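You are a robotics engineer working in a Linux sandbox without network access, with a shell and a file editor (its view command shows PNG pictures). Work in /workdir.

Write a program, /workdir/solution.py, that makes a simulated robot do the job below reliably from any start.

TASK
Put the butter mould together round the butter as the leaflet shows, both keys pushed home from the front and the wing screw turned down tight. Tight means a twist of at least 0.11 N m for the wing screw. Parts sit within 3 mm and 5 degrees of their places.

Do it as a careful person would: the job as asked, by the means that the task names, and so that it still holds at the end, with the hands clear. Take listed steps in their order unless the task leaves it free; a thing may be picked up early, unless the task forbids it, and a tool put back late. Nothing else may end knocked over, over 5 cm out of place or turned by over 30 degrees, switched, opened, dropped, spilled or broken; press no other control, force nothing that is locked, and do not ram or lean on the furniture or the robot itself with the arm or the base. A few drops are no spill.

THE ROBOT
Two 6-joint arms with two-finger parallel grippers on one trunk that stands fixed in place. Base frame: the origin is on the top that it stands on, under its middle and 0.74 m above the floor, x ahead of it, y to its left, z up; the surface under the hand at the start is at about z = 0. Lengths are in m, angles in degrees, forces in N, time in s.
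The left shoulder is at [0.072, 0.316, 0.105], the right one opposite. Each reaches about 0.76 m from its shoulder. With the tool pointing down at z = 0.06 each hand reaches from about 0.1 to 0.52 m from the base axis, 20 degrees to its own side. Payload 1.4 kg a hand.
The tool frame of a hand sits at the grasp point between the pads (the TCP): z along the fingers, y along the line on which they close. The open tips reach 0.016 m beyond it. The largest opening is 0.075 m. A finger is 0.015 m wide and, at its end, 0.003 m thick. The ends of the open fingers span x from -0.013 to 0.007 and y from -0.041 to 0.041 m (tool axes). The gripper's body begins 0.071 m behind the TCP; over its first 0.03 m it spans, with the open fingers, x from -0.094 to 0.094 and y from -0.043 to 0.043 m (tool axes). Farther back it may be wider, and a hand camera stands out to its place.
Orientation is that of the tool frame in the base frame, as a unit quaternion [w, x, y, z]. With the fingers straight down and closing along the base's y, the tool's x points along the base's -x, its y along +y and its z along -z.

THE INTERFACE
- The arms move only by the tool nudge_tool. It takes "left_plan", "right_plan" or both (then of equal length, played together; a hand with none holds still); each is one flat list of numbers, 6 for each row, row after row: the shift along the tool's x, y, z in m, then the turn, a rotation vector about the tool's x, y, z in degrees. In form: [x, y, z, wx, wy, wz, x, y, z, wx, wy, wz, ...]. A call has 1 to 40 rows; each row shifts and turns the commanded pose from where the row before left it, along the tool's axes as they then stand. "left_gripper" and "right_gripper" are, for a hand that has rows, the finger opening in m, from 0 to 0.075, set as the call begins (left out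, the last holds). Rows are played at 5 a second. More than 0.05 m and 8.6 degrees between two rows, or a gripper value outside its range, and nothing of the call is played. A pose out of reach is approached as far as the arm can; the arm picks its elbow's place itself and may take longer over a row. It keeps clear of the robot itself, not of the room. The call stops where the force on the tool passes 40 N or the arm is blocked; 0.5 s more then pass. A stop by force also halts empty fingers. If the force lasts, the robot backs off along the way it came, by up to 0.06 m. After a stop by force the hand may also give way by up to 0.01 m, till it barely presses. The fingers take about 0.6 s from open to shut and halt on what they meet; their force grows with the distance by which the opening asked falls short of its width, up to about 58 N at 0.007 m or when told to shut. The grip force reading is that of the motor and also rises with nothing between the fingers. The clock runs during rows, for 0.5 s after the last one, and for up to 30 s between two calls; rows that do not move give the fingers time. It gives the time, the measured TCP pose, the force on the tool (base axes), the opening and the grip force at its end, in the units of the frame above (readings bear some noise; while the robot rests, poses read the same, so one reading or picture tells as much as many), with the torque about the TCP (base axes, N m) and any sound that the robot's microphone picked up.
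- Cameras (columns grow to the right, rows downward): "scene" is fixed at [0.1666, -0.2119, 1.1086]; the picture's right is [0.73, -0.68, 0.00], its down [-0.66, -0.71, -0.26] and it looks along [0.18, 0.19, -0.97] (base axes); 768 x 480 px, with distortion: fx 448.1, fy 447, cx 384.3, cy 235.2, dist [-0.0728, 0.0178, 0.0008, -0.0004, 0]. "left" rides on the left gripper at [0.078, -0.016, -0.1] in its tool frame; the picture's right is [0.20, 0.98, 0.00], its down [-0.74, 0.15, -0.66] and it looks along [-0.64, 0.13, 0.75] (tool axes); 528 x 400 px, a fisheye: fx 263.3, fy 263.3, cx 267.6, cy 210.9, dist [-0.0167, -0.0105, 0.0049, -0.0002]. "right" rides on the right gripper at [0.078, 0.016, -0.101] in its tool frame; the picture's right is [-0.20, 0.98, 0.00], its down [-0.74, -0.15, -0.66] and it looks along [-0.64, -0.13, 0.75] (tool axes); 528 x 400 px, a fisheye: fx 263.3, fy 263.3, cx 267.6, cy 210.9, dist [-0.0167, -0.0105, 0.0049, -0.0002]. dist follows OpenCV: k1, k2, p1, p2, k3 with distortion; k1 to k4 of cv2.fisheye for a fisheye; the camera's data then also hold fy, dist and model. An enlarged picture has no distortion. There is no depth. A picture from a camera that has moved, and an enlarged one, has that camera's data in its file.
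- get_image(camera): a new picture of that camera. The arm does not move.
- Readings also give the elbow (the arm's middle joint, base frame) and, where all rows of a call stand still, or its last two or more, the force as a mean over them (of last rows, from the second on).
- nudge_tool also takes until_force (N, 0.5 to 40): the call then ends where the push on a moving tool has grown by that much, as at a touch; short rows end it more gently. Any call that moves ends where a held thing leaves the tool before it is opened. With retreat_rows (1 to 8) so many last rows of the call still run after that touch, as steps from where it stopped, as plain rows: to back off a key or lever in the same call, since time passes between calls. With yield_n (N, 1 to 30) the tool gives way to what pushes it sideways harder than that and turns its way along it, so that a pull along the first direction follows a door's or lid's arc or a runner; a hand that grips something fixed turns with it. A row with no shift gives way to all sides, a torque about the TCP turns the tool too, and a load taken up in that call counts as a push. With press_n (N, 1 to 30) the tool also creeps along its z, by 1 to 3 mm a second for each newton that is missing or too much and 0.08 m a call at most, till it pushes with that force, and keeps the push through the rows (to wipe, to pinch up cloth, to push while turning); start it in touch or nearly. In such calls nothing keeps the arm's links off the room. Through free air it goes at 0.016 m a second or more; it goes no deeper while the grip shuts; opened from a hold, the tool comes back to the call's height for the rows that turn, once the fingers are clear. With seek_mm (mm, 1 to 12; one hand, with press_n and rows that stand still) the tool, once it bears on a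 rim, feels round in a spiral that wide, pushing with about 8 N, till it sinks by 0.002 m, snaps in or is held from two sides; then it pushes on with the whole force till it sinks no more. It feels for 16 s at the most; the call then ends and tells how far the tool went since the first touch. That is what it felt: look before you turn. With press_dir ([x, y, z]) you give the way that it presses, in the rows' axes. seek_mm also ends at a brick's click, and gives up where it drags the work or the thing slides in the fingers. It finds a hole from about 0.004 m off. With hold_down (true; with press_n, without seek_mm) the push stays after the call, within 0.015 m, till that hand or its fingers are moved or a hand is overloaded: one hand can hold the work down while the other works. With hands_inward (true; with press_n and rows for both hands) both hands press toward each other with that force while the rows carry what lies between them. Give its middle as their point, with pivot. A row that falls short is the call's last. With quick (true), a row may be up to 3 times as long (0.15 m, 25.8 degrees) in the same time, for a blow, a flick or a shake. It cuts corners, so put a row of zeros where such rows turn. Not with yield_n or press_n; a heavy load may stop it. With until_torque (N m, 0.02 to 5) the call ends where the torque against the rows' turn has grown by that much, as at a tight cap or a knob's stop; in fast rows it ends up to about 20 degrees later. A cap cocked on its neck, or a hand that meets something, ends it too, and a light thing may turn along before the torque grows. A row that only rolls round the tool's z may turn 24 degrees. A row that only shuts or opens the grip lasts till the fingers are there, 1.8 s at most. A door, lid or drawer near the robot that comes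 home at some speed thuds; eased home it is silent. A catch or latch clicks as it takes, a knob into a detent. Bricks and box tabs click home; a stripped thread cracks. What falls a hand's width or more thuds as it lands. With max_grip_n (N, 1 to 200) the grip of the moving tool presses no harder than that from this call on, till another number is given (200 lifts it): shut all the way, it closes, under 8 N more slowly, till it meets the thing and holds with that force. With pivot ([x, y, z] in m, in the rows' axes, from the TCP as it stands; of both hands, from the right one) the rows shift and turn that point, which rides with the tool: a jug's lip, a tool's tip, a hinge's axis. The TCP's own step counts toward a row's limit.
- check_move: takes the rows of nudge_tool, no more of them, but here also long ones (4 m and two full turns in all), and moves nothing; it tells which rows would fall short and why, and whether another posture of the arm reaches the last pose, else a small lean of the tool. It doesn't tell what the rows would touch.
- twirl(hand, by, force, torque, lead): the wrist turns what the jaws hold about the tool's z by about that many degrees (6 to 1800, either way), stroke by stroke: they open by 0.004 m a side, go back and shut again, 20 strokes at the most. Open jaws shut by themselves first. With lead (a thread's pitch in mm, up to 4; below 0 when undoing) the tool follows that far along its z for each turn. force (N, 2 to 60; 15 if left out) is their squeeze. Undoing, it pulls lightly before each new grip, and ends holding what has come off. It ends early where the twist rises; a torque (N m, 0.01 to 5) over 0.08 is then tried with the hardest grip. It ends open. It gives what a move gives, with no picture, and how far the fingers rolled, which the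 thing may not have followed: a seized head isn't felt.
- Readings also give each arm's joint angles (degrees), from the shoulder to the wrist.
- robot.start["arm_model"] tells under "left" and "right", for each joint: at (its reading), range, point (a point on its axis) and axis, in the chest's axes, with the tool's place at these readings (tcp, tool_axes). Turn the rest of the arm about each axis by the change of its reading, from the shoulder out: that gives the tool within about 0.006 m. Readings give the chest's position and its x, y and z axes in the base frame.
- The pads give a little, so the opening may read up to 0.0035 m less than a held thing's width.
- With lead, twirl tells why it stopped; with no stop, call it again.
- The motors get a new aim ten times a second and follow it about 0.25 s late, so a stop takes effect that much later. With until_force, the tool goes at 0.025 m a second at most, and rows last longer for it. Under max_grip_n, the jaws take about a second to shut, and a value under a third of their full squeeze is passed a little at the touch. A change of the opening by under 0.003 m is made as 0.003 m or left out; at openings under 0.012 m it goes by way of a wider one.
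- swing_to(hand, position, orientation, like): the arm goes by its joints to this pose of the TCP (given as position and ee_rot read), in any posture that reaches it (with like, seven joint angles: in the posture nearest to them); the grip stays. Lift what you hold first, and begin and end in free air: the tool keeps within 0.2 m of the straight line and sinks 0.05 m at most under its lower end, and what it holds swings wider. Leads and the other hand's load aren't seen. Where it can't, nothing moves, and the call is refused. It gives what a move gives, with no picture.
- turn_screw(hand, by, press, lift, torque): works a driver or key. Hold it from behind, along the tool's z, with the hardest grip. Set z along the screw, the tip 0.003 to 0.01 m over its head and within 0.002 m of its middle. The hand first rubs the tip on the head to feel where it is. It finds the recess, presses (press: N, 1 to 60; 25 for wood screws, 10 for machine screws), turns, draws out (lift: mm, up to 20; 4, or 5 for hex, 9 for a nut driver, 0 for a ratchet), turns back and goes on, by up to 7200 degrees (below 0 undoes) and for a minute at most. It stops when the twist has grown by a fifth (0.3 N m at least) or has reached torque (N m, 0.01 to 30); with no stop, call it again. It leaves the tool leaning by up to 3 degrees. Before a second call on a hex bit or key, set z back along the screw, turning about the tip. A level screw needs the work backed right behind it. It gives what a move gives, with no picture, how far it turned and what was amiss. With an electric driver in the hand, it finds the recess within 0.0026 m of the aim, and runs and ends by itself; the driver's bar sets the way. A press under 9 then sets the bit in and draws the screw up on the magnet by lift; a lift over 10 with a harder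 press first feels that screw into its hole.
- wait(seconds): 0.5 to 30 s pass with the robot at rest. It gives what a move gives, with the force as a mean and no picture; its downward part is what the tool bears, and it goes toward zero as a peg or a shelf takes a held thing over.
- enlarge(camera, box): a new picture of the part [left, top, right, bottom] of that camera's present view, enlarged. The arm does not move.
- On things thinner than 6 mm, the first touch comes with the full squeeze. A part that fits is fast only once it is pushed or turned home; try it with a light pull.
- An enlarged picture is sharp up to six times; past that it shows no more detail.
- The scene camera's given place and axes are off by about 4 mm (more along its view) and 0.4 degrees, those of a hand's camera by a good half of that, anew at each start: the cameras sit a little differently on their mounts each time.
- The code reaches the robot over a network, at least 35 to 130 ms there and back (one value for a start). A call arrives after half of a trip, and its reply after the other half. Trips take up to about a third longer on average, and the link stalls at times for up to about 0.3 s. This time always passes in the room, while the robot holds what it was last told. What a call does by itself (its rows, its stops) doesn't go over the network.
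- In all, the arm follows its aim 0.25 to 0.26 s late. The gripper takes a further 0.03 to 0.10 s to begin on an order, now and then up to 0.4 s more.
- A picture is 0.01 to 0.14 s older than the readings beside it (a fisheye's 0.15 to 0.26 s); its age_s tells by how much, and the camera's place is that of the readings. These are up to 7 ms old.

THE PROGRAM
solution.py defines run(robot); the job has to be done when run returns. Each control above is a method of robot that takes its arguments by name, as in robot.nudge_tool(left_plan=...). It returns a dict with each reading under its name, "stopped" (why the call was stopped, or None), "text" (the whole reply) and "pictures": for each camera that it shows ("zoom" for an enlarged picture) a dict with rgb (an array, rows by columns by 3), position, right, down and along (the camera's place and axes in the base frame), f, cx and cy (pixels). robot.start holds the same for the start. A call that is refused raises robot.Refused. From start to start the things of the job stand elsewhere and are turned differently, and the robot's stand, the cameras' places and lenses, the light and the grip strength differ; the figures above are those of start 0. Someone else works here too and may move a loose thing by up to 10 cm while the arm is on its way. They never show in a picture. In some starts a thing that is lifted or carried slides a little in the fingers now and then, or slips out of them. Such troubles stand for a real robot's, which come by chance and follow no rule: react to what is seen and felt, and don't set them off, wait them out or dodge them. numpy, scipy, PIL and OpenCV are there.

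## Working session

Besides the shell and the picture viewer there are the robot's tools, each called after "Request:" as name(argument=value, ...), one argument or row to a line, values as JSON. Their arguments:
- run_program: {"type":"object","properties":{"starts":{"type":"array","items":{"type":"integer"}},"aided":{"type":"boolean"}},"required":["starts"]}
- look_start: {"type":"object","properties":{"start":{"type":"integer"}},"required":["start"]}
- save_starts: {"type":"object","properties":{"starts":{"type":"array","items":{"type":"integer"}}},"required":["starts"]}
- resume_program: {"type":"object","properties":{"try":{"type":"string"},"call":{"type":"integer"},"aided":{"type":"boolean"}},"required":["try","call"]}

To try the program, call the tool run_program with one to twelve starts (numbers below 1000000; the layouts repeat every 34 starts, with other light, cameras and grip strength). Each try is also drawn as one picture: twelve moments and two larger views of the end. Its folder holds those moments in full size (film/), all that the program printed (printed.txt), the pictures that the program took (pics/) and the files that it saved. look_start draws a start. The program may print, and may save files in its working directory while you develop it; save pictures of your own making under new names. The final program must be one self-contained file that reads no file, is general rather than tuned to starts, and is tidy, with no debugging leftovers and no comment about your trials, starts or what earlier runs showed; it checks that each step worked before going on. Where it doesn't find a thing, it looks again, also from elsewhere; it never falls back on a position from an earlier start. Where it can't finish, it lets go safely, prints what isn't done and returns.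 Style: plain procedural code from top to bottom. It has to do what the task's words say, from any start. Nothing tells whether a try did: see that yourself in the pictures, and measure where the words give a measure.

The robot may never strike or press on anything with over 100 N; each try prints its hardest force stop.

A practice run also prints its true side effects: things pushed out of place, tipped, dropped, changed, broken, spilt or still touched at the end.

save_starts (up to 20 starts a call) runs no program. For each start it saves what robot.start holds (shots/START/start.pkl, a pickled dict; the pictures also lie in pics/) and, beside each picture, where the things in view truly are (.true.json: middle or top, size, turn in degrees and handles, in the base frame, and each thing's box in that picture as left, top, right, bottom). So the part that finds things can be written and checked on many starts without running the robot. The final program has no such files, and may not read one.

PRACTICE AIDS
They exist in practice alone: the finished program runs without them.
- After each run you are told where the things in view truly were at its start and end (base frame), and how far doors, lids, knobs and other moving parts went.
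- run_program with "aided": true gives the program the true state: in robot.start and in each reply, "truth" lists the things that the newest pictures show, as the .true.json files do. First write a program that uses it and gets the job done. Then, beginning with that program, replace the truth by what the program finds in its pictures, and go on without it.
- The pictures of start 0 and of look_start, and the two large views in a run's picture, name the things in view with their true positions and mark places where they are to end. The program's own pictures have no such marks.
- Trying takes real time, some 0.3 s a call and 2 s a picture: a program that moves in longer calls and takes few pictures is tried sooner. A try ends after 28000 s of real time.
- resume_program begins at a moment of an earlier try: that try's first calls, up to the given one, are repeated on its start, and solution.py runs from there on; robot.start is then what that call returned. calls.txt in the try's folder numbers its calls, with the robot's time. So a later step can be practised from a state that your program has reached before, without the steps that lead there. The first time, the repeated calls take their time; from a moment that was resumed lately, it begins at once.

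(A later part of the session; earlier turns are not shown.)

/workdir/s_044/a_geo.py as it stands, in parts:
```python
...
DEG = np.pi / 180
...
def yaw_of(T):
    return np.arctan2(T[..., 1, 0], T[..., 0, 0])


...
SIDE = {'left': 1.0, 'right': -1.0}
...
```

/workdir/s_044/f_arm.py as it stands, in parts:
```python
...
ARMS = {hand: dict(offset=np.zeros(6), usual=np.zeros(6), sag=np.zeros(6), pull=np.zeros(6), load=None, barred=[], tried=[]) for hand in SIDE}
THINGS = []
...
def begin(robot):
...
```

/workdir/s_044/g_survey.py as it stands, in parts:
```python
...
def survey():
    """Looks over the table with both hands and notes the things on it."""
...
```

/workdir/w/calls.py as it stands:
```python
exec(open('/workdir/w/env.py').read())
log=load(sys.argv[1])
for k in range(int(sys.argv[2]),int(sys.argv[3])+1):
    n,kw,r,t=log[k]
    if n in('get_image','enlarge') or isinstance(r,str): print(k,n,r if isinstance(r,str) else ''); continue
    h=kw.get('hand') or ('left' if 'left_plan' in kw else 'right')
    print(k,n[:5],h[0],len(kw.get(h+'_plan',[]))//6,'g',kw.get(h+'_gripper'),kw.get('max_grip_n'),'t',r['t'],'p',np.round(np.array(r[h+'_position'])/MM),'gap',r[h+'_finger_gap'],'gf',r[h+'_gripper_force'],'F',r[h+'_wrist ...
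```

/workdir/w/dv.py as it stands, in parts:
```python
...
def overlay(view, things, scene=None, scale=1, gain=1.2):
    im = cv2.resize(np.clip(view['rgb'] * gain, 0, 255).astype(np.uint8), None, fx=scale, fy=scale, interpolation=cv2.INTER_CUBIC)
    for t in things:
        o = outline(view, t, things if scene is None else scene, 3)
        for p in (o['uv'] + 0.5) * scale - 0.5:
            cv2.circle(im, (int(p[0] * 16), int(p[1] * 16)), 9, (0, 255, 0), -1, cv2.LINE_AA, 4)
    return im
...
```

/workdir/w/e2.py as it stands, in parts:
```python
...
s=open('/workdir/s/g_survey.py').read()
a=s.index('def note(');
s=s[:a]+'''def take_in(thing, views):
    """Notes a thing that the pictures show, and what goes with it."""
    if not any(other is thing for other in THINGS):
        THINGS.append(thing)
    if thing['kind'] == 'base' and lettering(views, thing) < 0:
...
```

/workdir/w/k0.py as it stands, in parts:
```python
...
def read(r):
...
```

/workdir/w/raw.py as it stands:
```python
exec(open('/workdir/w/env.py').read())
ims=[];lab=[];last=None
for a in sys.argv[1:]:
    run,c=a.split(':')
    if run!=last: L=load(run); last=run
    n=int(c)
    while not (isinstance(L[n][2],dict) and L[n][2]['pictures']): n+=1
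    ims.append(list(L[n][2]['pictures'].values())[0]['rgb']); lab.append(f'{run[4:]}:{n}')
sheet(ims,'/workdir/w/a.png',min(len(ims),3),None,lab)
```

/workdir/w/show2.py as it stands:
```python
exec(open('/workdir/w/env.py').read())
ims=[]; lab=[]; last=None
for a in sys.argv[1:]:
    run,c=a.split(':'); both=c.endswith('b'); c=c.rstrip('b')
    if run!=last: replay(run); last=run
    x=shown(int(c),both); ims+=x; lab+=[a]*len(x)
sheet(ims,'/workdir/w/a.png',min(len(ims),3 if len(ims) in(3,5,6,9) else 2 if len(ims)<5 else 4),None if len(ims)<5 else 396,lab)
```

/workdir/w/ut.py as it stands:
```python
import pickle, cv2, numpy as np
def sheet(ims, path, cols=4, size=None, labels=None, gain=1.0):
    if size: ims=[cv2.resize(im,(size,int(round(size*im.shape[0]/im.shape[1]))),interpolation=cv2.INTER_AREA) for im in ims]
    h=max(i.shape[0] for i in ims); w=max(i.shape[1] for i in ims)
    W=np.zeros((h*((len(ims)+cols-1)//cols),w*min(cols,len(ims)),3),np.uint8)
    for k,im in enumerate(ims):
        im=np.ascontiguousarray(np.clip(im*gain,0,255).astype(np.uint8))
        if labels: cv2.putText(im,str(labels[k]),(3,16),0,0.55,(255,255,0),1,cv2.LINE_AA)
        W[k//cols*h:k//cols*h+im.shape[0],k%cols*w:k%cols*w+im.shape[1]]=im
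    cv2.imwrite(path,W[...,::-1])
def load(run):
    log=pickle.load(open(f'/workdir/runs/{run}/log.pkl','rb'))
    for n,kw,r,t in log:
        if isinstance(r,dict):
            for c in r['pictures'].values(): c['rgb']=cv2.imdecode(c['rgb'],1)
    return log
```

View /workdir/w/a.png

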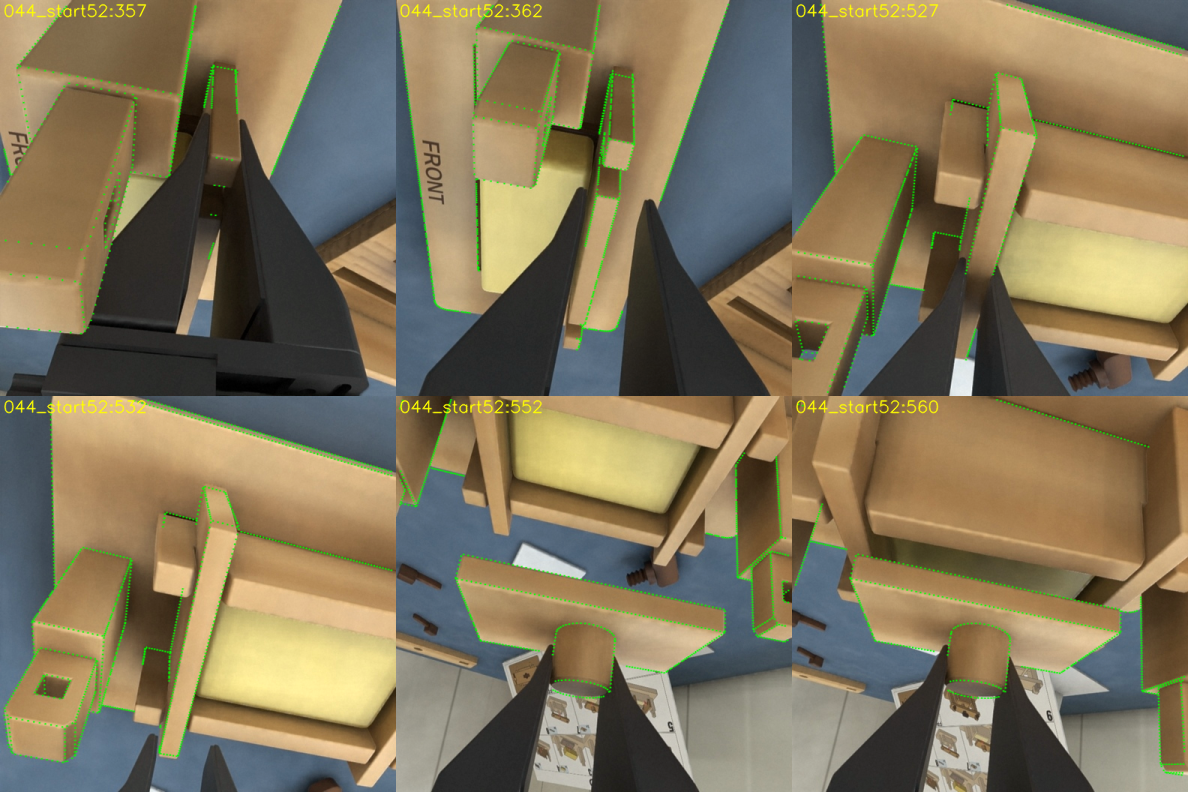

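```bash
cd /workdir; python3 w/calls.py 044_start52 665 692 | grep -v "get_image\|enlarge"; grep -n "drag\|base (" runs/044_start52/trace.txt | head; awk '/STEP front side$/,0' runs/044_start55/trace.txt | cut -c1-170 | head -50
```

```text
665 nudge l 8 g None None t 777.3 p [305. 276. 172.] gap 0.0535 gf 60.2 F [1.9, 0.2, 1.3] 
666 nudge l 7 g None None t 779.3 p [305. 276. 173.] gap 0.0535 gf 59.5 F [2.2, 0.4, 2.2] 
667 nudge l 4 g None None t 780.6 p [305. 275. 169.] gap 0.0535 gf 60.0 F [3.4, 1.5, 5.4] 
668 nudge l 1 g None None t 781.4 p [305. 277. 169.] gap 0.0535 gf 59.6 F [0.1, -2.1, 3.2] 
669 nudge l 2 g None None t 782.3 p [306. 276. 167.] gap 0.0535 gf 59.7 F [-2.9, 1.7, 0.2] 
670 nudge l 2 g None None t 783.3 p [306. 278. 167.] gap 0.0535 gf 60.6 F [-1.6, -4.1, 2.5] 
671 nudge l 2 g None None t 784.2 p [304. 276. 167.] gap 0.0535 gf 59.6 F [4.0, 1.4, 4.2] 
672 nudge l 2 g None None t 785.2 p [305. 277. 167.] gap 0.0535 gf 60.2 F [1.9, -2.6, 4.7] 
673 nudge l 3 g None None t 786.3 p [305. 276. 165.] gap 0.0535 gf 60.2 F [-1.7, 3.3, -2.4] 
674 nudge l 4 g None None t 787.7 p [305. 277. 162.] gap 0.0535 gf 60.3 F [0.7, -1.3, 4.4] 
675 nudge l 1 g None None t 788.4 p [305. 278. 162.] gap 0.0535 gf 59.9 F [1.1, -2.7, 2.4] 
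676 nudge l 2 g None None t 789.4 p [305. 276. 161.] gap 0.0535 gf 59.9 F [-3.1, 2.1, -1.1] 
677 nudge l 2 g None None t 790.3 p [305. 277. 161.] gap 0.0535 gf 60.4 F [-4.0, -2.3, 2.4] 
678 nudge l 2 g None None t 791.5 p [305. 276. 162.] gap 0.0535 gf 60.0 F [3.6, 2.7, -0.9] 
679 nudge l 2 g None None t 792.4 p [305. 278. 161.] gap 0.0535 gf 59.9 F [1.0, -5.0, 4.8] 
680 nudge l 3 g None None t 793.6 p [305. 276. 161.] gap 0.0535 gf 59.1 F [-4.1, 3.1, -1.8] 
681 nudge l 3 g None None t 794.7 p [305. 278. 162.] gap 0.0535 gf 59.9 F [-1.6, -3.8, 4.1] 
682 nudge l 3 g None None t 795.9 p [305. 276. 161.] gap 0.0535 gf 59.8 F [4.7, 2.2, 2.4] 
683 nudge l 3 g None None t 797.0 p [304. 279. 164.] gap 0.0535 gf 60.1 F [-1.6, 2.8, -8.8] 
684 nudge l 3 g None None t 798.2 p [299. 277. 166.] gap 0.0535 gf 59.6 F [-3.1, 2.0, -15.6] 
687 nudge l 8 g None None t 800.6 p [273. 306. 170.] gap 0.0535 gf 59.7 F [4.2, -0.9, -5.0] 
34: 135 drag left (509.1,327.6,0.0,-2.4) -> (309.1,267.6,0.0,27.6)
261: 836 drag left (258.2,397.6,0.0,30.5) -> (298.2,237.6,0.0,40.5)
265: 844 TROUBLE drag the base is not where it was
276: 941 drag left (270.9,391.8,0.0,24.5) -> (290.9,251.8,0.0,44.5)
288: 975 TROUBLE drag the base is not where it was
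 335 STEP front side
 335 pick left side (330.7,561.9,5.0,71.9) grip [-68.   0.  56.] tilt 0 lean 0  up [0. 0. 1.]
 339   again l 0.47 w0.48
 341   again l 0.43 w0.51
 343   look l side m0.42/344 w0.50 shift [ 8.9  5.1 -4.1]
 343 TROUBLE pick the side is not where it was
 343 STEP recover+
 345 inspect side
 349   look l side m0.51/258 w0.56 shift [ 0.7  8.1 -4.5]
 349 found_at_home False
 361   fallen_near side [332. 560.  25.] 0.13 None
 361 search side
 403   found None 12
 403 TROUBLE refind the side cannot be found
 403 STEP recover++
 403 found_at_home False
 417   fallen_near side [332. 560.  25.] 0.13 None
 417 search side
 459   found None 12
 459 TROUBLE refind the side cannot be found
 459 STEP recover+++
 459 found_at_home False
 473   fallen_near side [332. 560.  25.] 0.13 None
 473 search side
 515   found None 12
 515 TROUBLE refind the side cannot be found
 515 STEP recover++++
 515 found_at_home False
 529   fallen_near side [332. 560.  25.] 0.13 None
 529 search side
 571   found None 12
 571 TROUBLE refind the side cannot be found
 571 STEP recover+++++
 571 found_at_home False
 585   fallen_near side [332. 560.  25.] 0.13 None
 585 search side
 627   found None 12
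 627 TROUBLE refind the side cannot be found
 627 STEP recover++++++
```

```bash
cd /workdir; grep -n "side\|rack" runs/044_start55/trace.txt | head -24 | cut -c1-170;  python3 w/show2.py 044_start55:343b 044_start55:349b; cp w/a.png w/b.png; python3 w/raw.py 044_start55:352 044_start55:356 044_start55:360
```

```text
4:  38 survey leaflet(722.0,-60.0,0.0,-87.0)0.00 base(432.1,203.8,0.0,178.7)0.85 rack(381.8,570.6,0.0,64.3)0.39 bar(567.8,374.9,0.0,177.9)0.82 butter(411.7,15.2,5.0,-90.4
81: 262 STEP back side
82: 262 pick left side (382.9,570.0,5.0,64.3) grip [-68.   0.  56.] tilt 0 lean 0  up [0. 0. 1.]
85: 270   look l side m0.87/293 w0.53 shift [31.1  9.  -5.9]
88: 277   look l side m0.74/386 w0.50 shift [0.9 1.6 0.1]
91: 284   look l side m0.72/380 w0.49 shift [ 0.9  0.9 -0.1]
94: 290 insert back side
107: 335   look l side m0.78/243 w0.75 shift [0.2 1.8 0.2] at (0.8,31.8,23.4,0.0)
108: 335 STEP front side
109: 335 pick left side (330.7,561.9,5.0,71.9) grip [-68.   0.  56.] tilt 0 lean 0  up [0. 0. 1.]
112: 343   look l side m0.42/344 w0.50 shift [ 8.9  5.1 -4.1]
113: 343 TROUBLE pick the side is not where it was
115: 345 inspect side
116: 349   look l side m0.51/258 w0.56 shift [ 0.7  8.1 -4.5]
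118: 361   fallen_near side [332. 560.  25.] 0.13 None
119: 361 search side
121: 403 TROUBLE refind the side cannot be found
124: 417   fallen_near side [332. 560.  25.] 0.13 None
125: 417 search side
127: 459 TROUBLE refind the side cannot be found
130: 473   fallen_near side [332. 560.  25.] 0.13 None
131: 473 search side
133: 515 TROUBLE refind the side cannot be found
136: 529   fallen_near side [332. 560.  25.] 0.13 None
```

View /workdir/w/b.png

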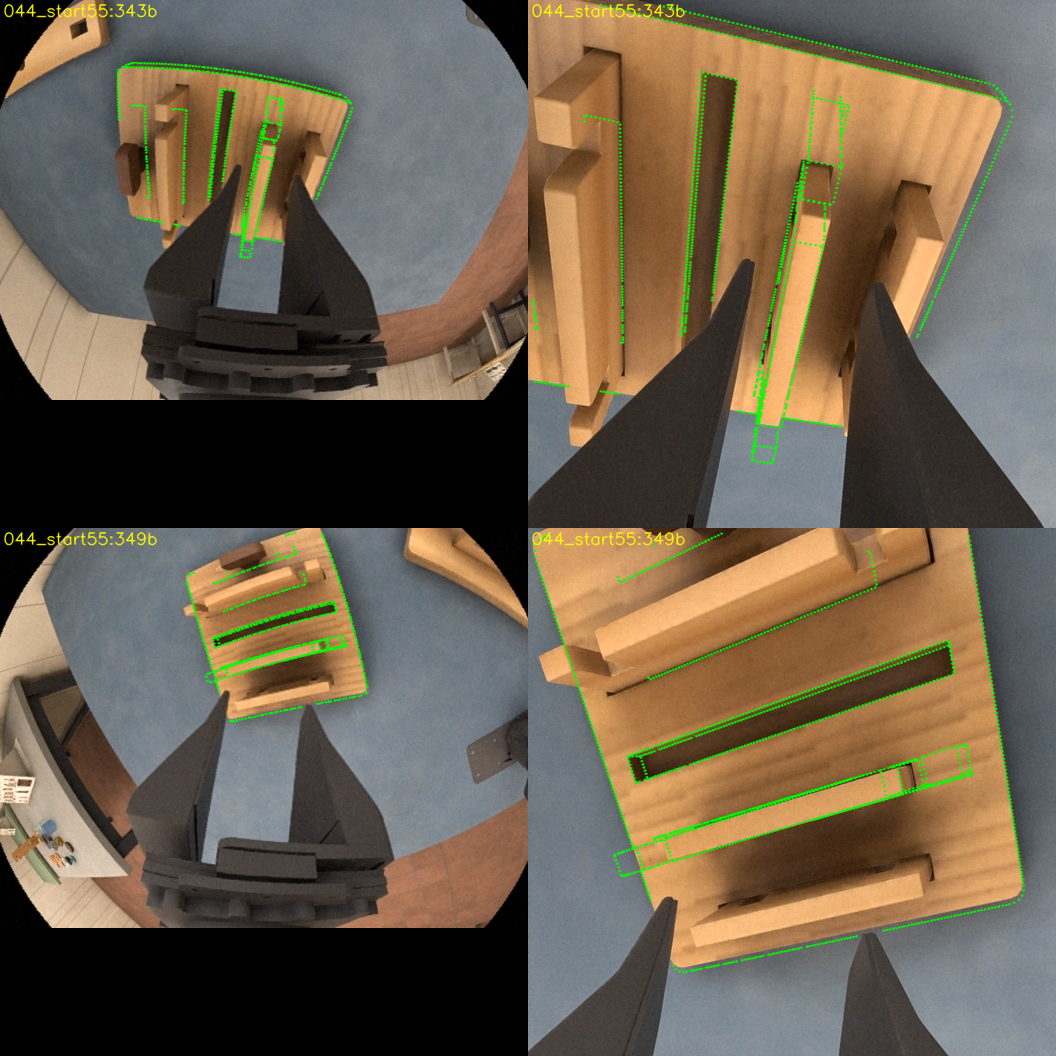

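```bash
cd /workdir; cat s/g_survey.py | cut -c1-240; grep -h survey runs/04[04]*/trace.txt runs/036*/trace.txt | grep -o "rack([^)]*)[0-9.]*" | sed 's/rack([^)]*)//' | tr '\n' ' '
```

```text
# ---------------------------------------------------------------- surveying the table, and learning how far the readings are off

SURVEY = np.array([(20, -20, 5, 80, -20, 95), (-25, -20, -5, 84, 0, 0), (-5, 5, -10, 75, 30, -90), (20, -10, -5, 82, 5, -105)]) * DEG
OFFSET_SPREAD = np.array([2, 1, 1, 1.5, 3.5, 3.5]) * DEG
LYING_SCREW = turn('x', 105 * DEG)
ATTITUDES = {'screw': (UPRIGHT, LYING_SCREW)}
FALLEN = {kind: [turn(axis, angle * DEG) for angle in angles] for kind, axis, angles in (
    ('pattern', 'x', [180]), ('butter', 'x', []), ('side', 'x', [90, -90]), ('end', 'x', [90, -90]), ('press', 'x', [118, -118, 180]),
    ('bar', 'x', [180]), ('key', 'y', [90, -90, 180]), ('screw', 'x', [-105]))}


def picture(hand):
    arm = ARMS[hand]
    view = dict(ROBOT['robot'].get_image(camera=hand)['pictures'][hand])
    arm['q'] = joints_for(hand, camera_as_read(view) @ inv(arm['given_mount'])) + arm['offset']
    if arm['load']:
        arm['load'].update(pose=tool(hand) @ arm['held'], squeezed=min(1, arm['gap'] / 0.05) if arm['load']['kind'] == 'butter' else 1)
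    pose = tool(hand) @ arm['mount']
    grippers = [(gripper_prisms(ARMS[each]['gap']), inv(pose) @ tool(each)) for each in SIDE if each == hand or ARMS[each]['load']]
    return dict(view, hand=hand, read=arm['q'] - arm['offset'], pose=pose, grippers=grippers)


def enlarged(view, points):
    """A sharper picture of the part of this one that holds these points."""
    uv = np.clip(pixels(view, points), 30, np.array(view['rgb'].shape[1::-1]) - 30)
    box = np.r_[uv.min(0) - 25, uv.max(0) + 25].astype(int).tolist()
    zoom = ROBOT['robot'].enlarge(camera=view['hand'], box=box)['pictures']['zoom']
    return dict(zoom, whole=view, **{key: view[key] for key in ('hand', 'pose', 'grippers')})


def measure_mount(hand):
    """Finds from the open fingers, seen against the table, how the camera sits on the hand."""
    arm, view = ARMS[hand], picture(hand)
    fingers = [dict(kind='finger', pose=tool(hand) @ np.diag((1, side, 1, 1)) @ shift(y=arm['gap'] / 2)) for side in (-1, 1)]
    views = [view] + [enlarged(view, apply(finger['pose'], FINGER['points'])) for finger in fingers]
    for each in views:
        each['grippers'] = []
    fit(views[:1], fingers, [], [together(views, freedom(tool(hand), (3, 3, 3), (0, 0, 0)))], (9, 5, 3), (2, 1))
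    fit(views, fingers, [], [together(views, freedom(tool(hand), (2, 2, 2), (0.2, 0.2, 0.2)))], tolerances=(2, 1, 0.6))
    if min(finger['match'] for finger in fingers) > 0.6:
        arm['mount'] = inv(tool(hand)) @ view['pose']


def wobble(view, size=1.0):
    """How far a hand's camera may be from where the corrected readings put it."""
    return freedom(view['pose'] @ shift(z=-0.05), [1.5 * size] * 3, [0.5 * size] * 3)


def survey_pictures():
    views = []
    for hand in SIDE:
        park(OTHER[hand])
        for q in own_side(hand, SURVEY):
            travel(hand, q, opening=0.075)
            views.append(picture(hand))
    return views


def set_offsets(views, offsets):
    for hand, arm in ARMS.items():
        arm['usual'] = offsets[hand]
        set_offset(hand, offsets[hand])
    for view in views:
        view['pose'] = forward(view['hand'], view['read'] + offsets[view['hand']]) @ ARMS[view['hand']]['mount']


def rough_offsets(views):
    """The joints' offsets that make the sightings of the larger things agree from picture to picture."""
    kinds, sightings = ('base', 'full rack', 'bar', 'butter', 'pattern', 'press'), []
    for view in views:
        scene = []
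        for k, kind in enumerate(kinds):
            thing = find(kind, [view], scene, count=3, lean=3.0)
            if thing and thing['match'] > 0.72 and thing['colour'] > 0.45:
                scene.append(thing)
                sightings.append((view, k, apply(inv(view['pose']), middle_of(thing)), middle_of(thing)))
    heights = [SHAPES[kind]['high'][2] / 2 for kind in kinds]
    places = [np.median([at[:2] for _, j, _, at in sightings if j == k] or [(0.3, 0)], 0) for k in range(len(kinds))]

    def misses(x):
        offsets, out = dict(zip(SIDE, x[:12].reshape(2, 6) * OFFSET_SPREAD)), [0.7 * x[:12], 0.1 * x[12:]]
        for view, k, seen, _ in sightings:
            eye = forward(view['hand'], view['read'] + offsets[view['hand']]) @ ARMS[view['hand']]['mount']
            expected = apply(inv(eye), np.r_[places[k] + 0.01 * x[12 + 2 * k:14 + 2 * k], heights[k]])
            out += [(unit(expected) - unit(seen)) / (0.8 * DEG), [np.log(norm(expected) / norm(seen)) / 0.04]]
        return np.concatenate(out)

    x = least_squares(misses, np.zeros(12 + 2 * len(kinds)), loss='soft_l1', max_nfev=25).x
    return dict(zip(SIDE, x[:12].reshape(2, 6) * OFFSET_SPREAD))


def adjust(views, scene):
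    """Fits the joints' offsets and the things' places to all the pictures at once."""
    joints = [[(view, joint_twists(hand, view['read'] + ARMS[hand]['offset']) * OFFSET_SPREAD / 2.5) for view in views if view['hand'] == hand] for hand in SIDE]
    doubts = joints + [[(view, wobble(view))] for view in views] + [[(thing, sliding(thing, 10, 4))] for thing in scene]
    x = fit(views, [thing for thing in scene if thing['kind'] != 'leaflet'], scene, doubts, tolerances=(5, 3, 1.5, 0.8))
    fitted = [view['pose'] for view in views]
    set_offsets(views, {hand: ARMS[hand]['offset'] + change * OFFSET_SPREAD / 2.5 for hand, change in zip(SIDE, x)})
    for view, pose in zip(views, fitted):
        view['pose'] = pose


def lettering(views, base):
    """How much darker the base's top is where FRONT should stand than at the opposite edge."""
    x, y = grid(np.linspace(-44, 44, 45), np.linspace(-65, -57, 5))
    points, middle, contrast = np.c_[x, y, np.full(len(x), 31.9)] * MM, np.abs(x) < 21, []
    for side in (1, -1):
        at = apply(base['pose'], points * (side, side, 1))
        seen = [lookup(tone(view)[..., 1], pixels(view, at)) for view in views if in_sight(view, at + (0, 0, MM), standing()).mean() > 0.95]
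        contrast.append(np.mean([light[~middle].mean() - light[middle].mean() for light in seen]) if seen else 0.04)
    return contrast[0] - contrast[1]


def of_kind(kind):
    return [thing for thing in THINGS if thing['kind'] == kind]


def take_in(thing, views):
    """Notes a thing that the pictures show, and what goes with it."""
    if not any(other is thing for other in THINGS):
        THINGS.append(thing)
    if thing['kind'] == 'base' and lettering(views, thing) < 0:
        thing['pose'] = thing['pose'] @ turn('z', np.pi)
    if thing['kind'] == 'butter':
        THINGS.append(spot('slab', views, THINGS, near=np.r_[thing['pose'][:2, 3], 0.08]) or dict(kind='slab', pose=level(thing['pose'])))
    if thing['kind'] == 'full rack':
        thing['kind'] = 'rack'
        THINGS.extend(dict(kind=kind, pose=thing['pose'] @ shift(0, y * MM, 5 * MM), on=thing) for kind, y, _ in RACK_SLOTS)
        screw = dict(kind='screw', pose=thing['pose'] @ shift(0, 0.0807, 0.005), on=thing)
        fit(clearest(views, screw, THINGS, 3), [screw], THINGS + [screw], [[(screw, sliding(screw, 1.5, 4))]], (5, 3), (2, 1.2))
        if screw['match'] > 0.55:
            THINGS.append(screw)


def survey():
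    """Looks over the table with both hands and notes the things on it."""
    THINGS.clear()
    for hand in SIDE:
        move_by(hand, max(0.01, 0.23 - tool(hand)[2, 3]) * UP, 0.15)
    for hand in SIDE:
        park(hand)
        measure_mount(hand)
    views = survey_pictures()
    set_offsets(views, rough_offsets(views))
    THINGS.append(chart_table(views))
    for kind in ('base', 'full rack', 'bar', 'butter', 'pattern', 'press'):
        THINGS.extend(filter(None, [spot(kind, views, THINGS)]))
    adjust(views, THINGS)
    THINGS[0] = chart_table(views)
    for thing in THINGS[1:]:
        take_in(thing, views)
    for kind in ('key', 'key') if of_kind('screw') else ('screw', 'key', 'key'):
        THINGS.extend(filter(None, [spot(kind, views, THINGS, ATTITUDES.get(kind, (UPRIGHT,)))]))
0.80 0.79 0.83 0.82 0.77 0.82 0.83 0.79 0.83 0.83 0.82 0.82 0.83 0.80 0.81 0.83 0.81 0.82 0.82 0.81 0.81 0.39 0.80 0.75 0.83 0.80 0.80 0.84 0.77 0.81 0.82 0.81 0.76 0.80 0.77 0.83 
```

```bash
cd /workdir; cat s/d_find.py | cut -c1-240
```

```text
# ---------------------------------------------------------------- finding things on the table

CELL = 0.005
CELLS = np.stack(np.meshgrid(np.arange(-0.1, 0.85, CELL), np.arange(-0.85, 0.9, CELL), [0.0]), -1)[:, :, 0]
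TABLE = {'inland': np.where(CELLS[..., 0] > 0, 1.0, 0.0)}
UPRIGHT = np.eye(4)


def on_map(chart, points):
    return lookup(chart, (points[..., :2] - CELLS[0, 0, :2]) / CELL)


def resting(kind, attitude):
    """The pose of a thing that lies on the table in this attitude, with its middle over the origin."""
    corners = apply(attitude, SHAPES[kind]['corners'])
    low, high = corners.min(0), corners.max(0)
    return shift(-(low[0] + high[0]) / 2, -(low[1] + high[1]) / 2, SHAPES['slab']['high'][2] * (kind == 'butter') - low[2]) @ attitude


def middle_of(thing):
    body = SHAPES[thing['kind']]
    return apply(thing['pose'], (body['low'] + body['high']) / 2)


def unexplained(view, scene):
    """How much each pixel may show something new: not the robot, and none of the known things."""
    mask = np.ones(view['rgb'].shape[:2], np.float32)
    for thing in scene:
        for pr in SHAPES[thing['kind']]['prisms']:
            cv2.fillConvexPoly(mask, cv2.convexHull(np.int32(np.clip(pixels(view, apply(thing['pose'], pr['corners'])), -5000, 5000) + 0.5)), 0)
    return mask * (1 - colours(view)['robot'])


def likeness(view, own):
    """How much each pixel looks like this material, in light or shade."""
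    c = colours(view)
    return c[own] + {'wood': 0.6 * c['walnut'], 'walnut': 0.4 * c['wood'], 'butter': 0.2 * c['wood'], 'white': 0.3 * c['wood']}[own]


def colour_evidence(kind, views, scene):
    """For each picture three maps: usable pixels, those of the thing's colour, and those of the ground round it."""
    own, maps = SHAPES[kind]['colour'], []
    for view in views:
        c, usable = colours(view), unexplained(view, [thing for thing in scene if thing['kind'] != 'slab'])
        maps.append((usable, usable * likeness(view, own), usable * (c['table'] + c['white'] * (own != 'white'))))
    return maps


def colour_score(views, maps, poses, body, ring):
    """How well the colours speak for a thing at each of these poses; a picture that shows otherwise counts against it."""
    score = np.zeros(len(poses))
    for view, (usable, own, ground) in zip(views, maps):
        near = np.flatnonzero(in_picture(view, pixels(view, poses[:, :3, 3]), -20))
        uv = lens(view, np.float32(apply(inv(view['pose']) @ poses[near], np.vstack([body, ring]))))
        on, round_it = uv[:, :len(body)], uv[:, len(body):]
        a, b = lookup(usable, on).mean(1), lookup(usable, round_it).mean(1)
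        score[near] += np.minimum(a, b) * (2 * lookup(own, on).mean(1) * lookup(ground, round_it).mean(1) / (a * b + 0.01) - 0.5)
    return score


def candidates(kind, views, scene, attitude, near, count):
    """The places and turns at which the colours speak most for the thing."""
    rest, maps = resting(kind, attitude), colour_evidence(kind, views, scene)
    corners, body = apply(rest, SHAPES[kind]['corners']), apply(rest, SHAPES[kind]['body'][:30])
    half = corners.max(0)[:2]
    pitch = np.clip(half.min() / 3.5, 4 * MM, 20 * MM)
    ring = np.c_[np.vstack([rect(*(2 * half + 2.5 * pitch)) * (u, v) for u, v in ((1, 1), (1, 0.35), (0.65, 1), (0.2, 1))]), np.zeros(16)]
    x, y = grid(np.arange(0.03, 0.8, pitch), np.arange(-0.8, 0.8, pitch))
    places = np.c_[x, y, np.full(len(x), body[:, 2].mean())]
    free = distance(obstacles([thing for thing in scene if {thing['kind'], kind} != {'butter', 'slab'}]), places) > 0.012
    places = places[free & (on_map(TABLE['inland'], places) > 0.01) & (True if near is None else norm(places[:, :2] - near[:2]) < near[2])]
    seen = [[lookup(m, pixels(view, places)) for m in three[:2]] for view, three in zip(views, maps)]
    usable, own = np.sum(seen, 0)
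    places = places[np.argsort(0.5 * usable - own)[:min(400, np.sum(own > 0.25 * usable + 0.1))]]
    yaws = np.linspace(-np.pi, np.pi, int(np.clip(5 * half.max() / pitch, 20, 48)), endpoint=False)
    i, yaw = grid(np.arange(len(places)), yaws)
    poses = flat(places[i, 0], places[i, 1], yaw)
    score, found = colour_score(views, maps, poses, body, ring), []
    while len(found) < count and len(score) and score.max() > 0:
        k = score.argmax()
        found.append(dict(kind=kind, pose=poses[k] @ rest, colour=score[k], pitch=pitch, turn=yaws[1] - yaws[0]))
        score[(norm(poses[:, :2, 3] - poses[k, :2, 3]) < 1.5 * half.min() + pitch) & (np.abs(wrap(yaw - yaw[k])) < 0.6)] = 0
    return found


def clearest(views, thing, scene, count):
    """The pictures that show most of the thing."""
    sizes = np.array([len(outline(view, thing, scene + [thing], 9)['uv']) for view in views])
    return [views[k] for k in np.argsort(-sizes)[:count] if sizes[k] > 5]


def find(kind, views, scene, attitudes=(UPRIGHT,), near=None, count=4, lean=0.0):
    """The thing of this kind that fits the pictures best, beside those of the scene; None if there is none."""
    found = [thing for attitude in attitudes for thing in candidates(kind, views, scene, attitude, near, count)]
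    best, top = None, max([thing['colour'] for thing in found], default=0)
    for thing in found:
        chosen = clearest(views, thing, scene, 3) if thing['colour'] > 0.55 * top else []
        if chosen:
            step = thing['pitch'] / MM
            doubt = freedom(shift(*thing['pose'][:3, 3]), (step, step, 4 * lean), (lean, lean, 0.7 * thing['turn'] / DEG))
            fit(chosen, [thing], scene + [thing], [[(thing, doubt)]], (9, 5, 3), (2, 1.2))
            thing['score'] = thing['match'] + 0.25 * thing['colour'] / top
            if thing['match'] > 0.3 and (best is None or thing['score'] > best['score']):
                best = thing
    return best


def spot(kind, views, scene, attitudes=(UPRIGHT,), near=None):
    """Searches all the pictures together and, if that leaves a doubt, each by itself; None where nothing fits well."""
    thing = find(kind, views, scene, attitudes, near)
    if thing and thing['match'] > 0.75:
        return thing
    found = [thing] + [find(kind, [view], scene, attitudes, near) for view in views]
    return max((thing for thing in found if thing and thing['match'] > 0.6 and thing['colour'] > 0.4), key=lambda thing: thing['match'], default=None)


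def chart_table(views):
    """Charts how far each spot lies inside the table's edge, and returns the leaflet, whose foot covers a strip of it."""
    seen = [pixels(view, CELLS) for view in views]
    blue = np.max([lookup(colours(view)['table'], uv) * in_picture(view, uv) for view, uv in zip(views, seen)], 0) > 0.7
    count, labels, stats, _ = cv2.connectedComponentsWithStats(cv2.morphologyEx(np.uint8(blue), cv2.MORPH_OPEN, np.ones((3, 3))))
    top = np.zeros(blue.shape, np.uint8)
    cv2.fillConvexPoly(top, cv2.convexHull(cv2.findNonZero(np.uint8(labels == 1 + stats[1:, cv2.CC_STAT_AREA].argmax()))), 1)
    TABLE['inland'] = cv2.distanceTransform(top, cv2.DIST_L2, 3) * CELL
    along, deep = grid(np.linspace(-200, 200, 17), (-88, -70))
    strips = [np.c_[along, deep], np.c_[along, -193 - deep]] + [np.c_[np.full(3, end), (-88, -75, -62)] for end in (-222, 222)]
    x, y, yaw = grid(np.arange(0.45, 0.85, 0.008), np.arange(-0.6, 0.6, 0.015), np.arange(-115, -64, 4) * DEG)
    poses = flat(x, y, yaw)
    foot, front, left, right = (on_map(blue, apply(poses, np.c_[strip, 0 * strip[:, 0]] * MM)).mean(1) for strip in strips)
    score = front - foot + 0.25 * (left + right)
    return dict(kind='leaflet', pose=poses[score.argmax()])
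```

```bash
cd /workdir; cat s/z_log.py | cut -c1-220; sed -n 1,5p runs/044_start55/trace.txt | cut -c1-600; cat w/t20.py | head -30
```

```text
# dev only: records every call for offline replay, traces the main functions
import pickle as _pickle, time as _time, traceback as _tb, copy as _copy, os as _os
_trace = open('trace.txt', 'w')
_L = {'grip': np.eye(4)}
def _say(*a):
    print(f"{len(_L['r'].log) - 1:4d}", *a, file=_trace, flush=True)
def _fmt(P): return f"({P[0,3]*1e3:.1f},{P[1,3]*1e3:.1f},{P[2,3]*1e3:.1f},{yaw_of(P)/DEG:.1f})"
def _state():
    return _copy.deepcopy((ARMS, THINGS))
class _Logged:
    def __init__(self, robot):
        self._robot, self.start, self.Refused, self.log = robot, robot.start, robot.Refused, [('start', {}, self._pack(robot.start), 0)]
        self.t0 = _time.time()
    def _pack(self, r):
        r = dict(r)
        r['pictures'] = {k: dict(v, rgb=cv2.imencode('.jpg', v['rgb'], [1, 97])[1]) for k, v in (r.get('pictures') or {}).items()}
        return r
    def __getattr__(self, name):
        def call(**kw):
            try:
                r = getattr(self._robot, name)(**kw)
            except self.Refused as e:
                self.log.append((name, kw, str(e), _time.time() - self.t0)); _say('REFUSED', name, e); raise
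            self.log.append((name, kw, self._pack(r), _time.time() - self.t0))
            if r.get('stopped'): _say('STOPPED', r['stopped'])
            if r.get('sound') or r.get('sounds'): _say('SOUND', r.get('sound') or r.get('sounds'))
            return r
        return call
_states = []
def _wrap(name, before=None, after=None):
    f = globals()[name]
    def g(*a, **k):
        if before: before(*a, **k)
        try:
            r = f(*a, **k)
        except Trouble as e:
            if not getattr(e, 'told', 0): _say('TROUBLE', name, e); e.told = 1
            raise
        if after: after(r, *a, **k)
        return r
    globals()[name] = g
def _look_before(hand, subject=None, *a, **k):
    if len(a) > 3: return _say('  again', hand[0], f"{subject['match']:.2f} w{subject.get('on', subject)['weakest']:.2f}")
    _L['before'] = (len(_L['r'].log), _state(), [t is subject for t in THINGS].index(True) if subject else None, hand, a, k); _L['tool'] = inv(tool(hand)) @ subject['pose'] if subject else None
def _look_after(views, hand, subject=None, *a, **k):
    if len(a) > 3: return
    _states.append(_L['before'] + (_state(),))
    arm = ARMS[hand]; o = f"  look {hand[0]}"
    if subject:
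        d = (inv(tool(hand)) @ subject['pose'] @ inv(_L['tool']))
        at = apply(_L['tool'], SHAPES[subject['kind']]['body'].mean(0))
        o += f" {subject['kind']} m{subject['match']:.2f}/{subject['edges']} w{subject.get('on', subject)['weakest']:.2f} shift {np.round((apply(d, at) - at) / MM, 1)}"
    if arm['load']:
        o += f" | load m{arm['load']['match']:.2f}/{arm['load']['edges']}"
        if 'goal' in _L and subject:
            d = step_of(inv(subject['pose'] @ _L['goal']) @ arm['load']['pose']); o += f" off {np.round(d[:3] / MM, 1)} {np.round(d[3:] / DEG, 1)}"
        else: d = step_of(_L['grip'] @ arm['held']); o += f" slip {np.round(d[:3] / MM, 1)} {np.round(d[3:] / DEG, 1)}"
    elif subject and 'on' in subject and subject['on']['kind'] == 'base':
        o += ' at ' + _fmt(inv(subject['on']['pose']) @ subject['pose'])
    _say(o)
def _pick(hand, part, grip, spare=None):
    _L['grip'] = grip; _L.pop('goal', None)
    _say('pick', hand, part['kind'], _fmt(part['pose']), 'grip', np.round(grip[:3, 3] / MM), 'tilt', round(np.arcsin(grip[2, 0]) / DEG), 'lean', round(np.arcsin(grip[2, 1]) / DEG), 'SPARE %.0f' % (spare['width'] / MM) if
_wrap('look', _look_before, _look_after)
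_wrap('pick', _pick)
_wrap('measure_mount', None, lambda r, hand: _say('mount', step_of(ARMS[hand]['mount'] @ inv(ARMS[hand]['given_mount'])) * np.r_[[1e3] * 3, [1 / DEG] * 3]))
_wrap('survey', None, lambda r: _say('survey', *[t['kind'] + _fmt(t['pose']) + f"{t.get('match', 0):.2f}" for t in THINGS], ARMS['left']['usual'] / DEG, ARMS['right']['usual'] / DEG))
_wrap('drag', lambda hand, base, grip, way: _say('drag', hand, _fmt(way[0]), '->', _fmt(way[-1])), lambda r, hand, base, *a: _say('  base at', _fmt(base['pose'])))
_wrap('set_down', lambda hand, pose, *a: _say('set_down', _fmt(pose), *a))
_wrap('insert', lambda hand, guide, place, task: (_L.update(goal=place), _say('insert', task['name'])))
_wrap('feed', None, lambda r, hand, *a: _say('  feed', np.round((forward(hand, ARMS[hand]['aim']) - tool(hand))[:3, 3] / MM, 1)))
_wrap('shut', None, lambda r, hand, *a: _say('  gap', round(ARMS[hand]['gap'] / MM, 1)))
_wrap('route'); _wrap('play'); _wrap('fit_part'); _wrap('fetch'); _wrap('arrange_base'); _wrap('start_screw')
def _mark(name):
    while name in _marks: name += '+'
    _say('STEP', name); snapshot(name)
_wrap('do_step', lambda base, task: _mark(task['name'])); _wrap('tighten', lambda *a: _mark('tighten')); _wrap('recover', lambda: _mark('recover'))
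_wrap('search', lambda kind, *a: _say('search', kind), lambda r, *a: _say('  found', r[0] and (_fmt(r[0]['pose']), round(r[0]['match'], 2)), len(r[1])))
_wrap('stroke', None, lambda r, *a: _say('  stroke', r, TWISTS['free'][-4:], TWISTS['stiff']))
_wrap('lettering', None, lambda r, *a: _say('lettering', round(r, 3)))
_wrap('push', lambda part: _say('push', part['kind'], _fmt(part['pose']))); _wrap('found_at_home', None, lambda r, *a: _say('found_at_home', r)); _wrap('inspect', lambda p: _say('inspect', p['kind'])); _wrap('wriggle', N
_falls = []
def _fell(r, kind, around, reach):
    _say('  fallen_near', kind, np.round(around / MM), round(reach, 2), r and f"{_fmt(r['pose'])} {r['pose'][2, :3]} m{r['match']:.2f}/{r['edges']} gain {r['gain']:.2f}")
def _viewed(r, around, reach, scene):
    _falls.append((len(_L['r'].log), _copy.deepcopy(([{k: v[k] for k in ('rgb', 'f', 'cx', 'cy', 'pose', 'grippers', 'hand')} | dict(whole=dict(rgb=v['whole']['rgb'])) for v in r[0]], r[1], around, reach, scene))))
_wrap('fallen_near', None, _fell); _wrap('views_round', None, _viewed); _wrap('hand_over', lambda giver, *a: _say('hand_over', giver))
_wrap('settle', None, lambda r, part, scene: _say('  settled', _fmt(part['pose']), part['pose'][2, :3], 'on' in part and part['on']['kind']))
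_marks = {}
def snapshot(name): _marks[name] = (len(_L['r'].log) - 1 + _L.get('first', 0), _state())
def _resume(robot):
    global _RESUME
    if isinstance(_RESUME, dict): _RESUME = _RESUME[min(_RESUME, key=lambda t: abs(t - robot.start['t']))]
    (A, T), table = _pickle.load(open(_RESUME[0], 'rb'))[0][_RESUME[1]][1], _pickle.load(open(_RESUME[0], 'rb'))[1]
    _L['first'] = _pickle.load(open(_RESUME[0], 'rb'))[0][_RESUME[1]][0]
    ROBOT['robot'] = robot; THINGS[:] = T; TABLE.update(table)
    for h in SIDE: ARMS[h].clear(); ARMS[h].update({'barred': [], 'tried': [], **A[h]}, **(dict(grip=PARTS[A[h]['load']['kind']]) if A[h]['load'] else {}))
    for t in THINGS:
        if t.pop('sited', 0): t['site'] = t['pose']
    try:
        if 'extra' in globals(): extra()
        else:
            if _RESUME[1].startswith('recover'): recover()
            finish()
    except Trouble as e: print('GAVE UP', e)
    withdraw()
_RESUME = None
_run = run
def run(robot):
    np.set_printoptions(precision=2, suppress=True, linewidth=200)
    r = _L['r'] = _Logged(robot)
    try:
        (_resume if _RESUME else _run)(r)
    except Exception as e:
        print('CRASH', repr(e), '|', ' > '.join(f'{f.name}:{f.lineno}' for f in _tb.extract_tb(e.__traceback__) if f.name != 'g'))
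    finally:
        snapshot('end'); _pickle.dump((_marks, TABLE), open('marks.pkl', 'wb'))
        _pickle.dump(_falls, open('falls.pkl', 'wb')); _pickle.dump(r.log, open('log.pkl', 'wb')); _pickle.dump((_states, TABLE), open('states.pkl', 'wb'))
        print('calls', len(r.log), 'real s', round(_time.time() - r.t0), 'cpu', round(_time.process_time()))
   7 mount [-1.92  0.08  2.27  0.05 -0.04 -0.11]
  12 mount [ 0.73  0.79 -1.92 -0.   -0.08  0.05]
  38 lettering -0.175
  38 survey leaflet(722.0,-60.0,0.0,-87.0)0.00 base(432.1,203.8,0.0,178.7)0.85 rack(381.8,570.6,0.0,64.3)0.39 bar(567.8,374.9,0.0,177.9)0.82 butter(411.7,15.2,5.0,-90.4)0.76 pattern(195.8,317.1,0.0,59.8)0.85 press(539.0,65.2,0.0,-144.0)0.82 end(455.1,535.2,5.0,64.3)0.00 end(419.1,552.6,5.0,64.3)0.00 side(382.9,570.0,5.0,64.3)0.00 side(346.9,587.4,5.0,64.3)0.00 screw(309.8,605.2,5.0,66.7)0.57 slab(411.7,15.2,0.0,-90.4)0.00 key(339.3,-154.7,0.0,101.0)0.76 key(311.5,46.5,0.0,78.5)0.83 [-0.55 -0.79 -0.59 -1.35 -0.49  2.34] [ 0.01  0.03 -0.2  -0.49  0.57 -2.21]
  38 STEP pattern block
exec(open('/workdir/w/env.py').read())
import re
ims=[]
for s in (2,0,4,5,6,13):
    run=f'029_start{s}'; replay(run)
    L=open(f'runs/{run}/trace.txt').read().split('\n'); k=[i for i,l in enumerate(L) if 'insert pattern' in l][0]; call=int(L[k].split()[0])
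    n,before,k,hand,a,kw,after=state_at(call); restore(after); feed_from(n); v=picture(hand); z=enlarged(v,np.zeros((1,3)))
    ld=ARMS[hand]['load']
    x,y=np.meshgrid(np.arange(-55,55,0.2)+.1,np.arange(-30,30,0.2)+.1)
    uv=np.float32(pixels(z,apply(ld['pose'],np.c_[x.ravel(),y.ravel(),np.full(x.size,12)]*MM))).reshape(x.shape+(2,))
    im=cv2.remap(z['rgb'],uv[...,0],uv[...,1],cv2.INTER_CUBIC); ims.append(im)
    g=np.log(im.astype(float).sum(2)+30)
    py=g[:,125:425].mean(1); px=g[80:220].mean(0)
    def pk(p,c):
        d=np.abs(np.gradient(cv2.GaussianBlur(p[:,None],(0,0),1)[:,0])); return [round(c[i],1) for i in range(1,len(d)-1) if d[i]>d[i-1] and d[i]>=d[i+1] and d[i]>0.012]
    print(s,'y',[float(v) for v in pk(py,y[:,0]) if abs(v)>17],'x',[float(v) for v in pk(px,x[0]) if abs(v)>40])
sheet(ims,'w/a.png',2,gain=1.8)
```

```bash
cd /workdir; cat > w/t61.py <<'E'
exec(open('/workdir/w/env.py').read())
class Player:
    Refused=KeyError
    def __init__(s,log): s.log=log; s.start=log[0][2]; s.k=0
    def __getattr__(s,name):
        def call(**kw):
            s.k+=1; assert s.log[s.k][0]==name,(s.k,name,s.log[s.k][0]); return copy.deepcopy(s.log[s.k][2])
        return call
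def start_survey(run):
    log=load(run); THINGS.clear()
    for h in SIDE: ARMS[h].clear(); ARMS[h].update(offset=np.zeros(6), usual=np.zeros(6), sag=np.zeros(6), pull=np.zeros(6), load=None, barred=[], tried=[])
    begin(Player(log))
def fmt(P): return f"({P[0,3]*1e3:.1f},{P[1,3]*1e3:.1f},{P[2,3]*1e3:.1f},{yaw_of(P)/DEG:.1f})"
if __name__=='__main__' and len(sys.argv)>1:
    _find=find
    def find(kind,views,*a,**k):
        t=_find(kind,views,*a,**k)
        if kind=='full rack': print(' find',len(views),k.get('lean'),t and (fmt(t['pose']),round(t['match'],2),t['edges'],round(t['colour'],2)))
        return t
    _adj=adjust
    def adjust(views,scene):
        global V; V=views; _adj(views,scene)
    start_survey(sys.argv[1]); survey()
    print(*[t['kind']+fmt(t['pose'])+f"{t.get('match',0):.2f}" for t in THINGS])
    sheet([overlay(v,THINGS[1:],THINGS) for v in V[:4]],'w/a.png',2,None)
E
python3 w/t61.py 044_start55
```

```text
 find 1 3.0 ('(342.0,544.0,-15.7,-104.8)', np.float64(0.87), 430, np.float64(1.17))
 find 1 3.0 ('(666.7,-124.4,3.4,-87.8)', np.float64(0.55), 157, np.float64(0.42))
 find 1 3.0 ('(686.0,34.8,0.3,-7.3)', np.float64(0.49), 333, np.float64(0.34))
 find 1 3.0 ('(335.9,539.3,-14.2,-104.9)', np.float64(0.89), 326, np.float64(0.36))
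 find 1 3.0 ('(307.2,-496.1,15.7,-1.5)', np.float64(0.52), 458, np.float64(0.2))
 find 1 3.0 ('(684.8,-206.1,4.6,-91.8)', np.float64(0.57), 214, np.float64(0.45))
 find 1 3.0 ('(523.7,149.9,-7.4,-148.5)', np.float64(0.48), 158, np.float64(0.29))
 find 1 3.0 None
 find 8 None ('(356.5,550.2,0.0,-107.3)', np.float64(0.84), 918, np.float64(1.7))
leaflet(722.0,-75.0,0.0,-91.0)0.00 base(434.2,200.8,0.0,178.4)0.85 rack(364.8,547.3,0.0,-107.8)0.83 bar(570.9,371.1,0.0,177.6)0.79 butter(413.2,13.3,5.0,89.9)0.66 pattern(199.0,315.3,0.0,-120.7)0.85 press(540.2,61.8,0.0,-144.2)0.82 end(287.3,572.2,5.0,-107.8)0.00 end(325.4,560.0,5.0,-107.8)0.00 side(363.5,547.7,5.0,-107.8)0.00 side(401.6,535.5,5.0,-107.8)0.00 screw(441.3,522.3,5.0,-107.5)0.84 slab(412.5,12.7,0.0,89.6)0.94 key(312.9,44.1,0.0,78.5)0.82 key(343.6,-153.7,0.0,99.8)0.75
```

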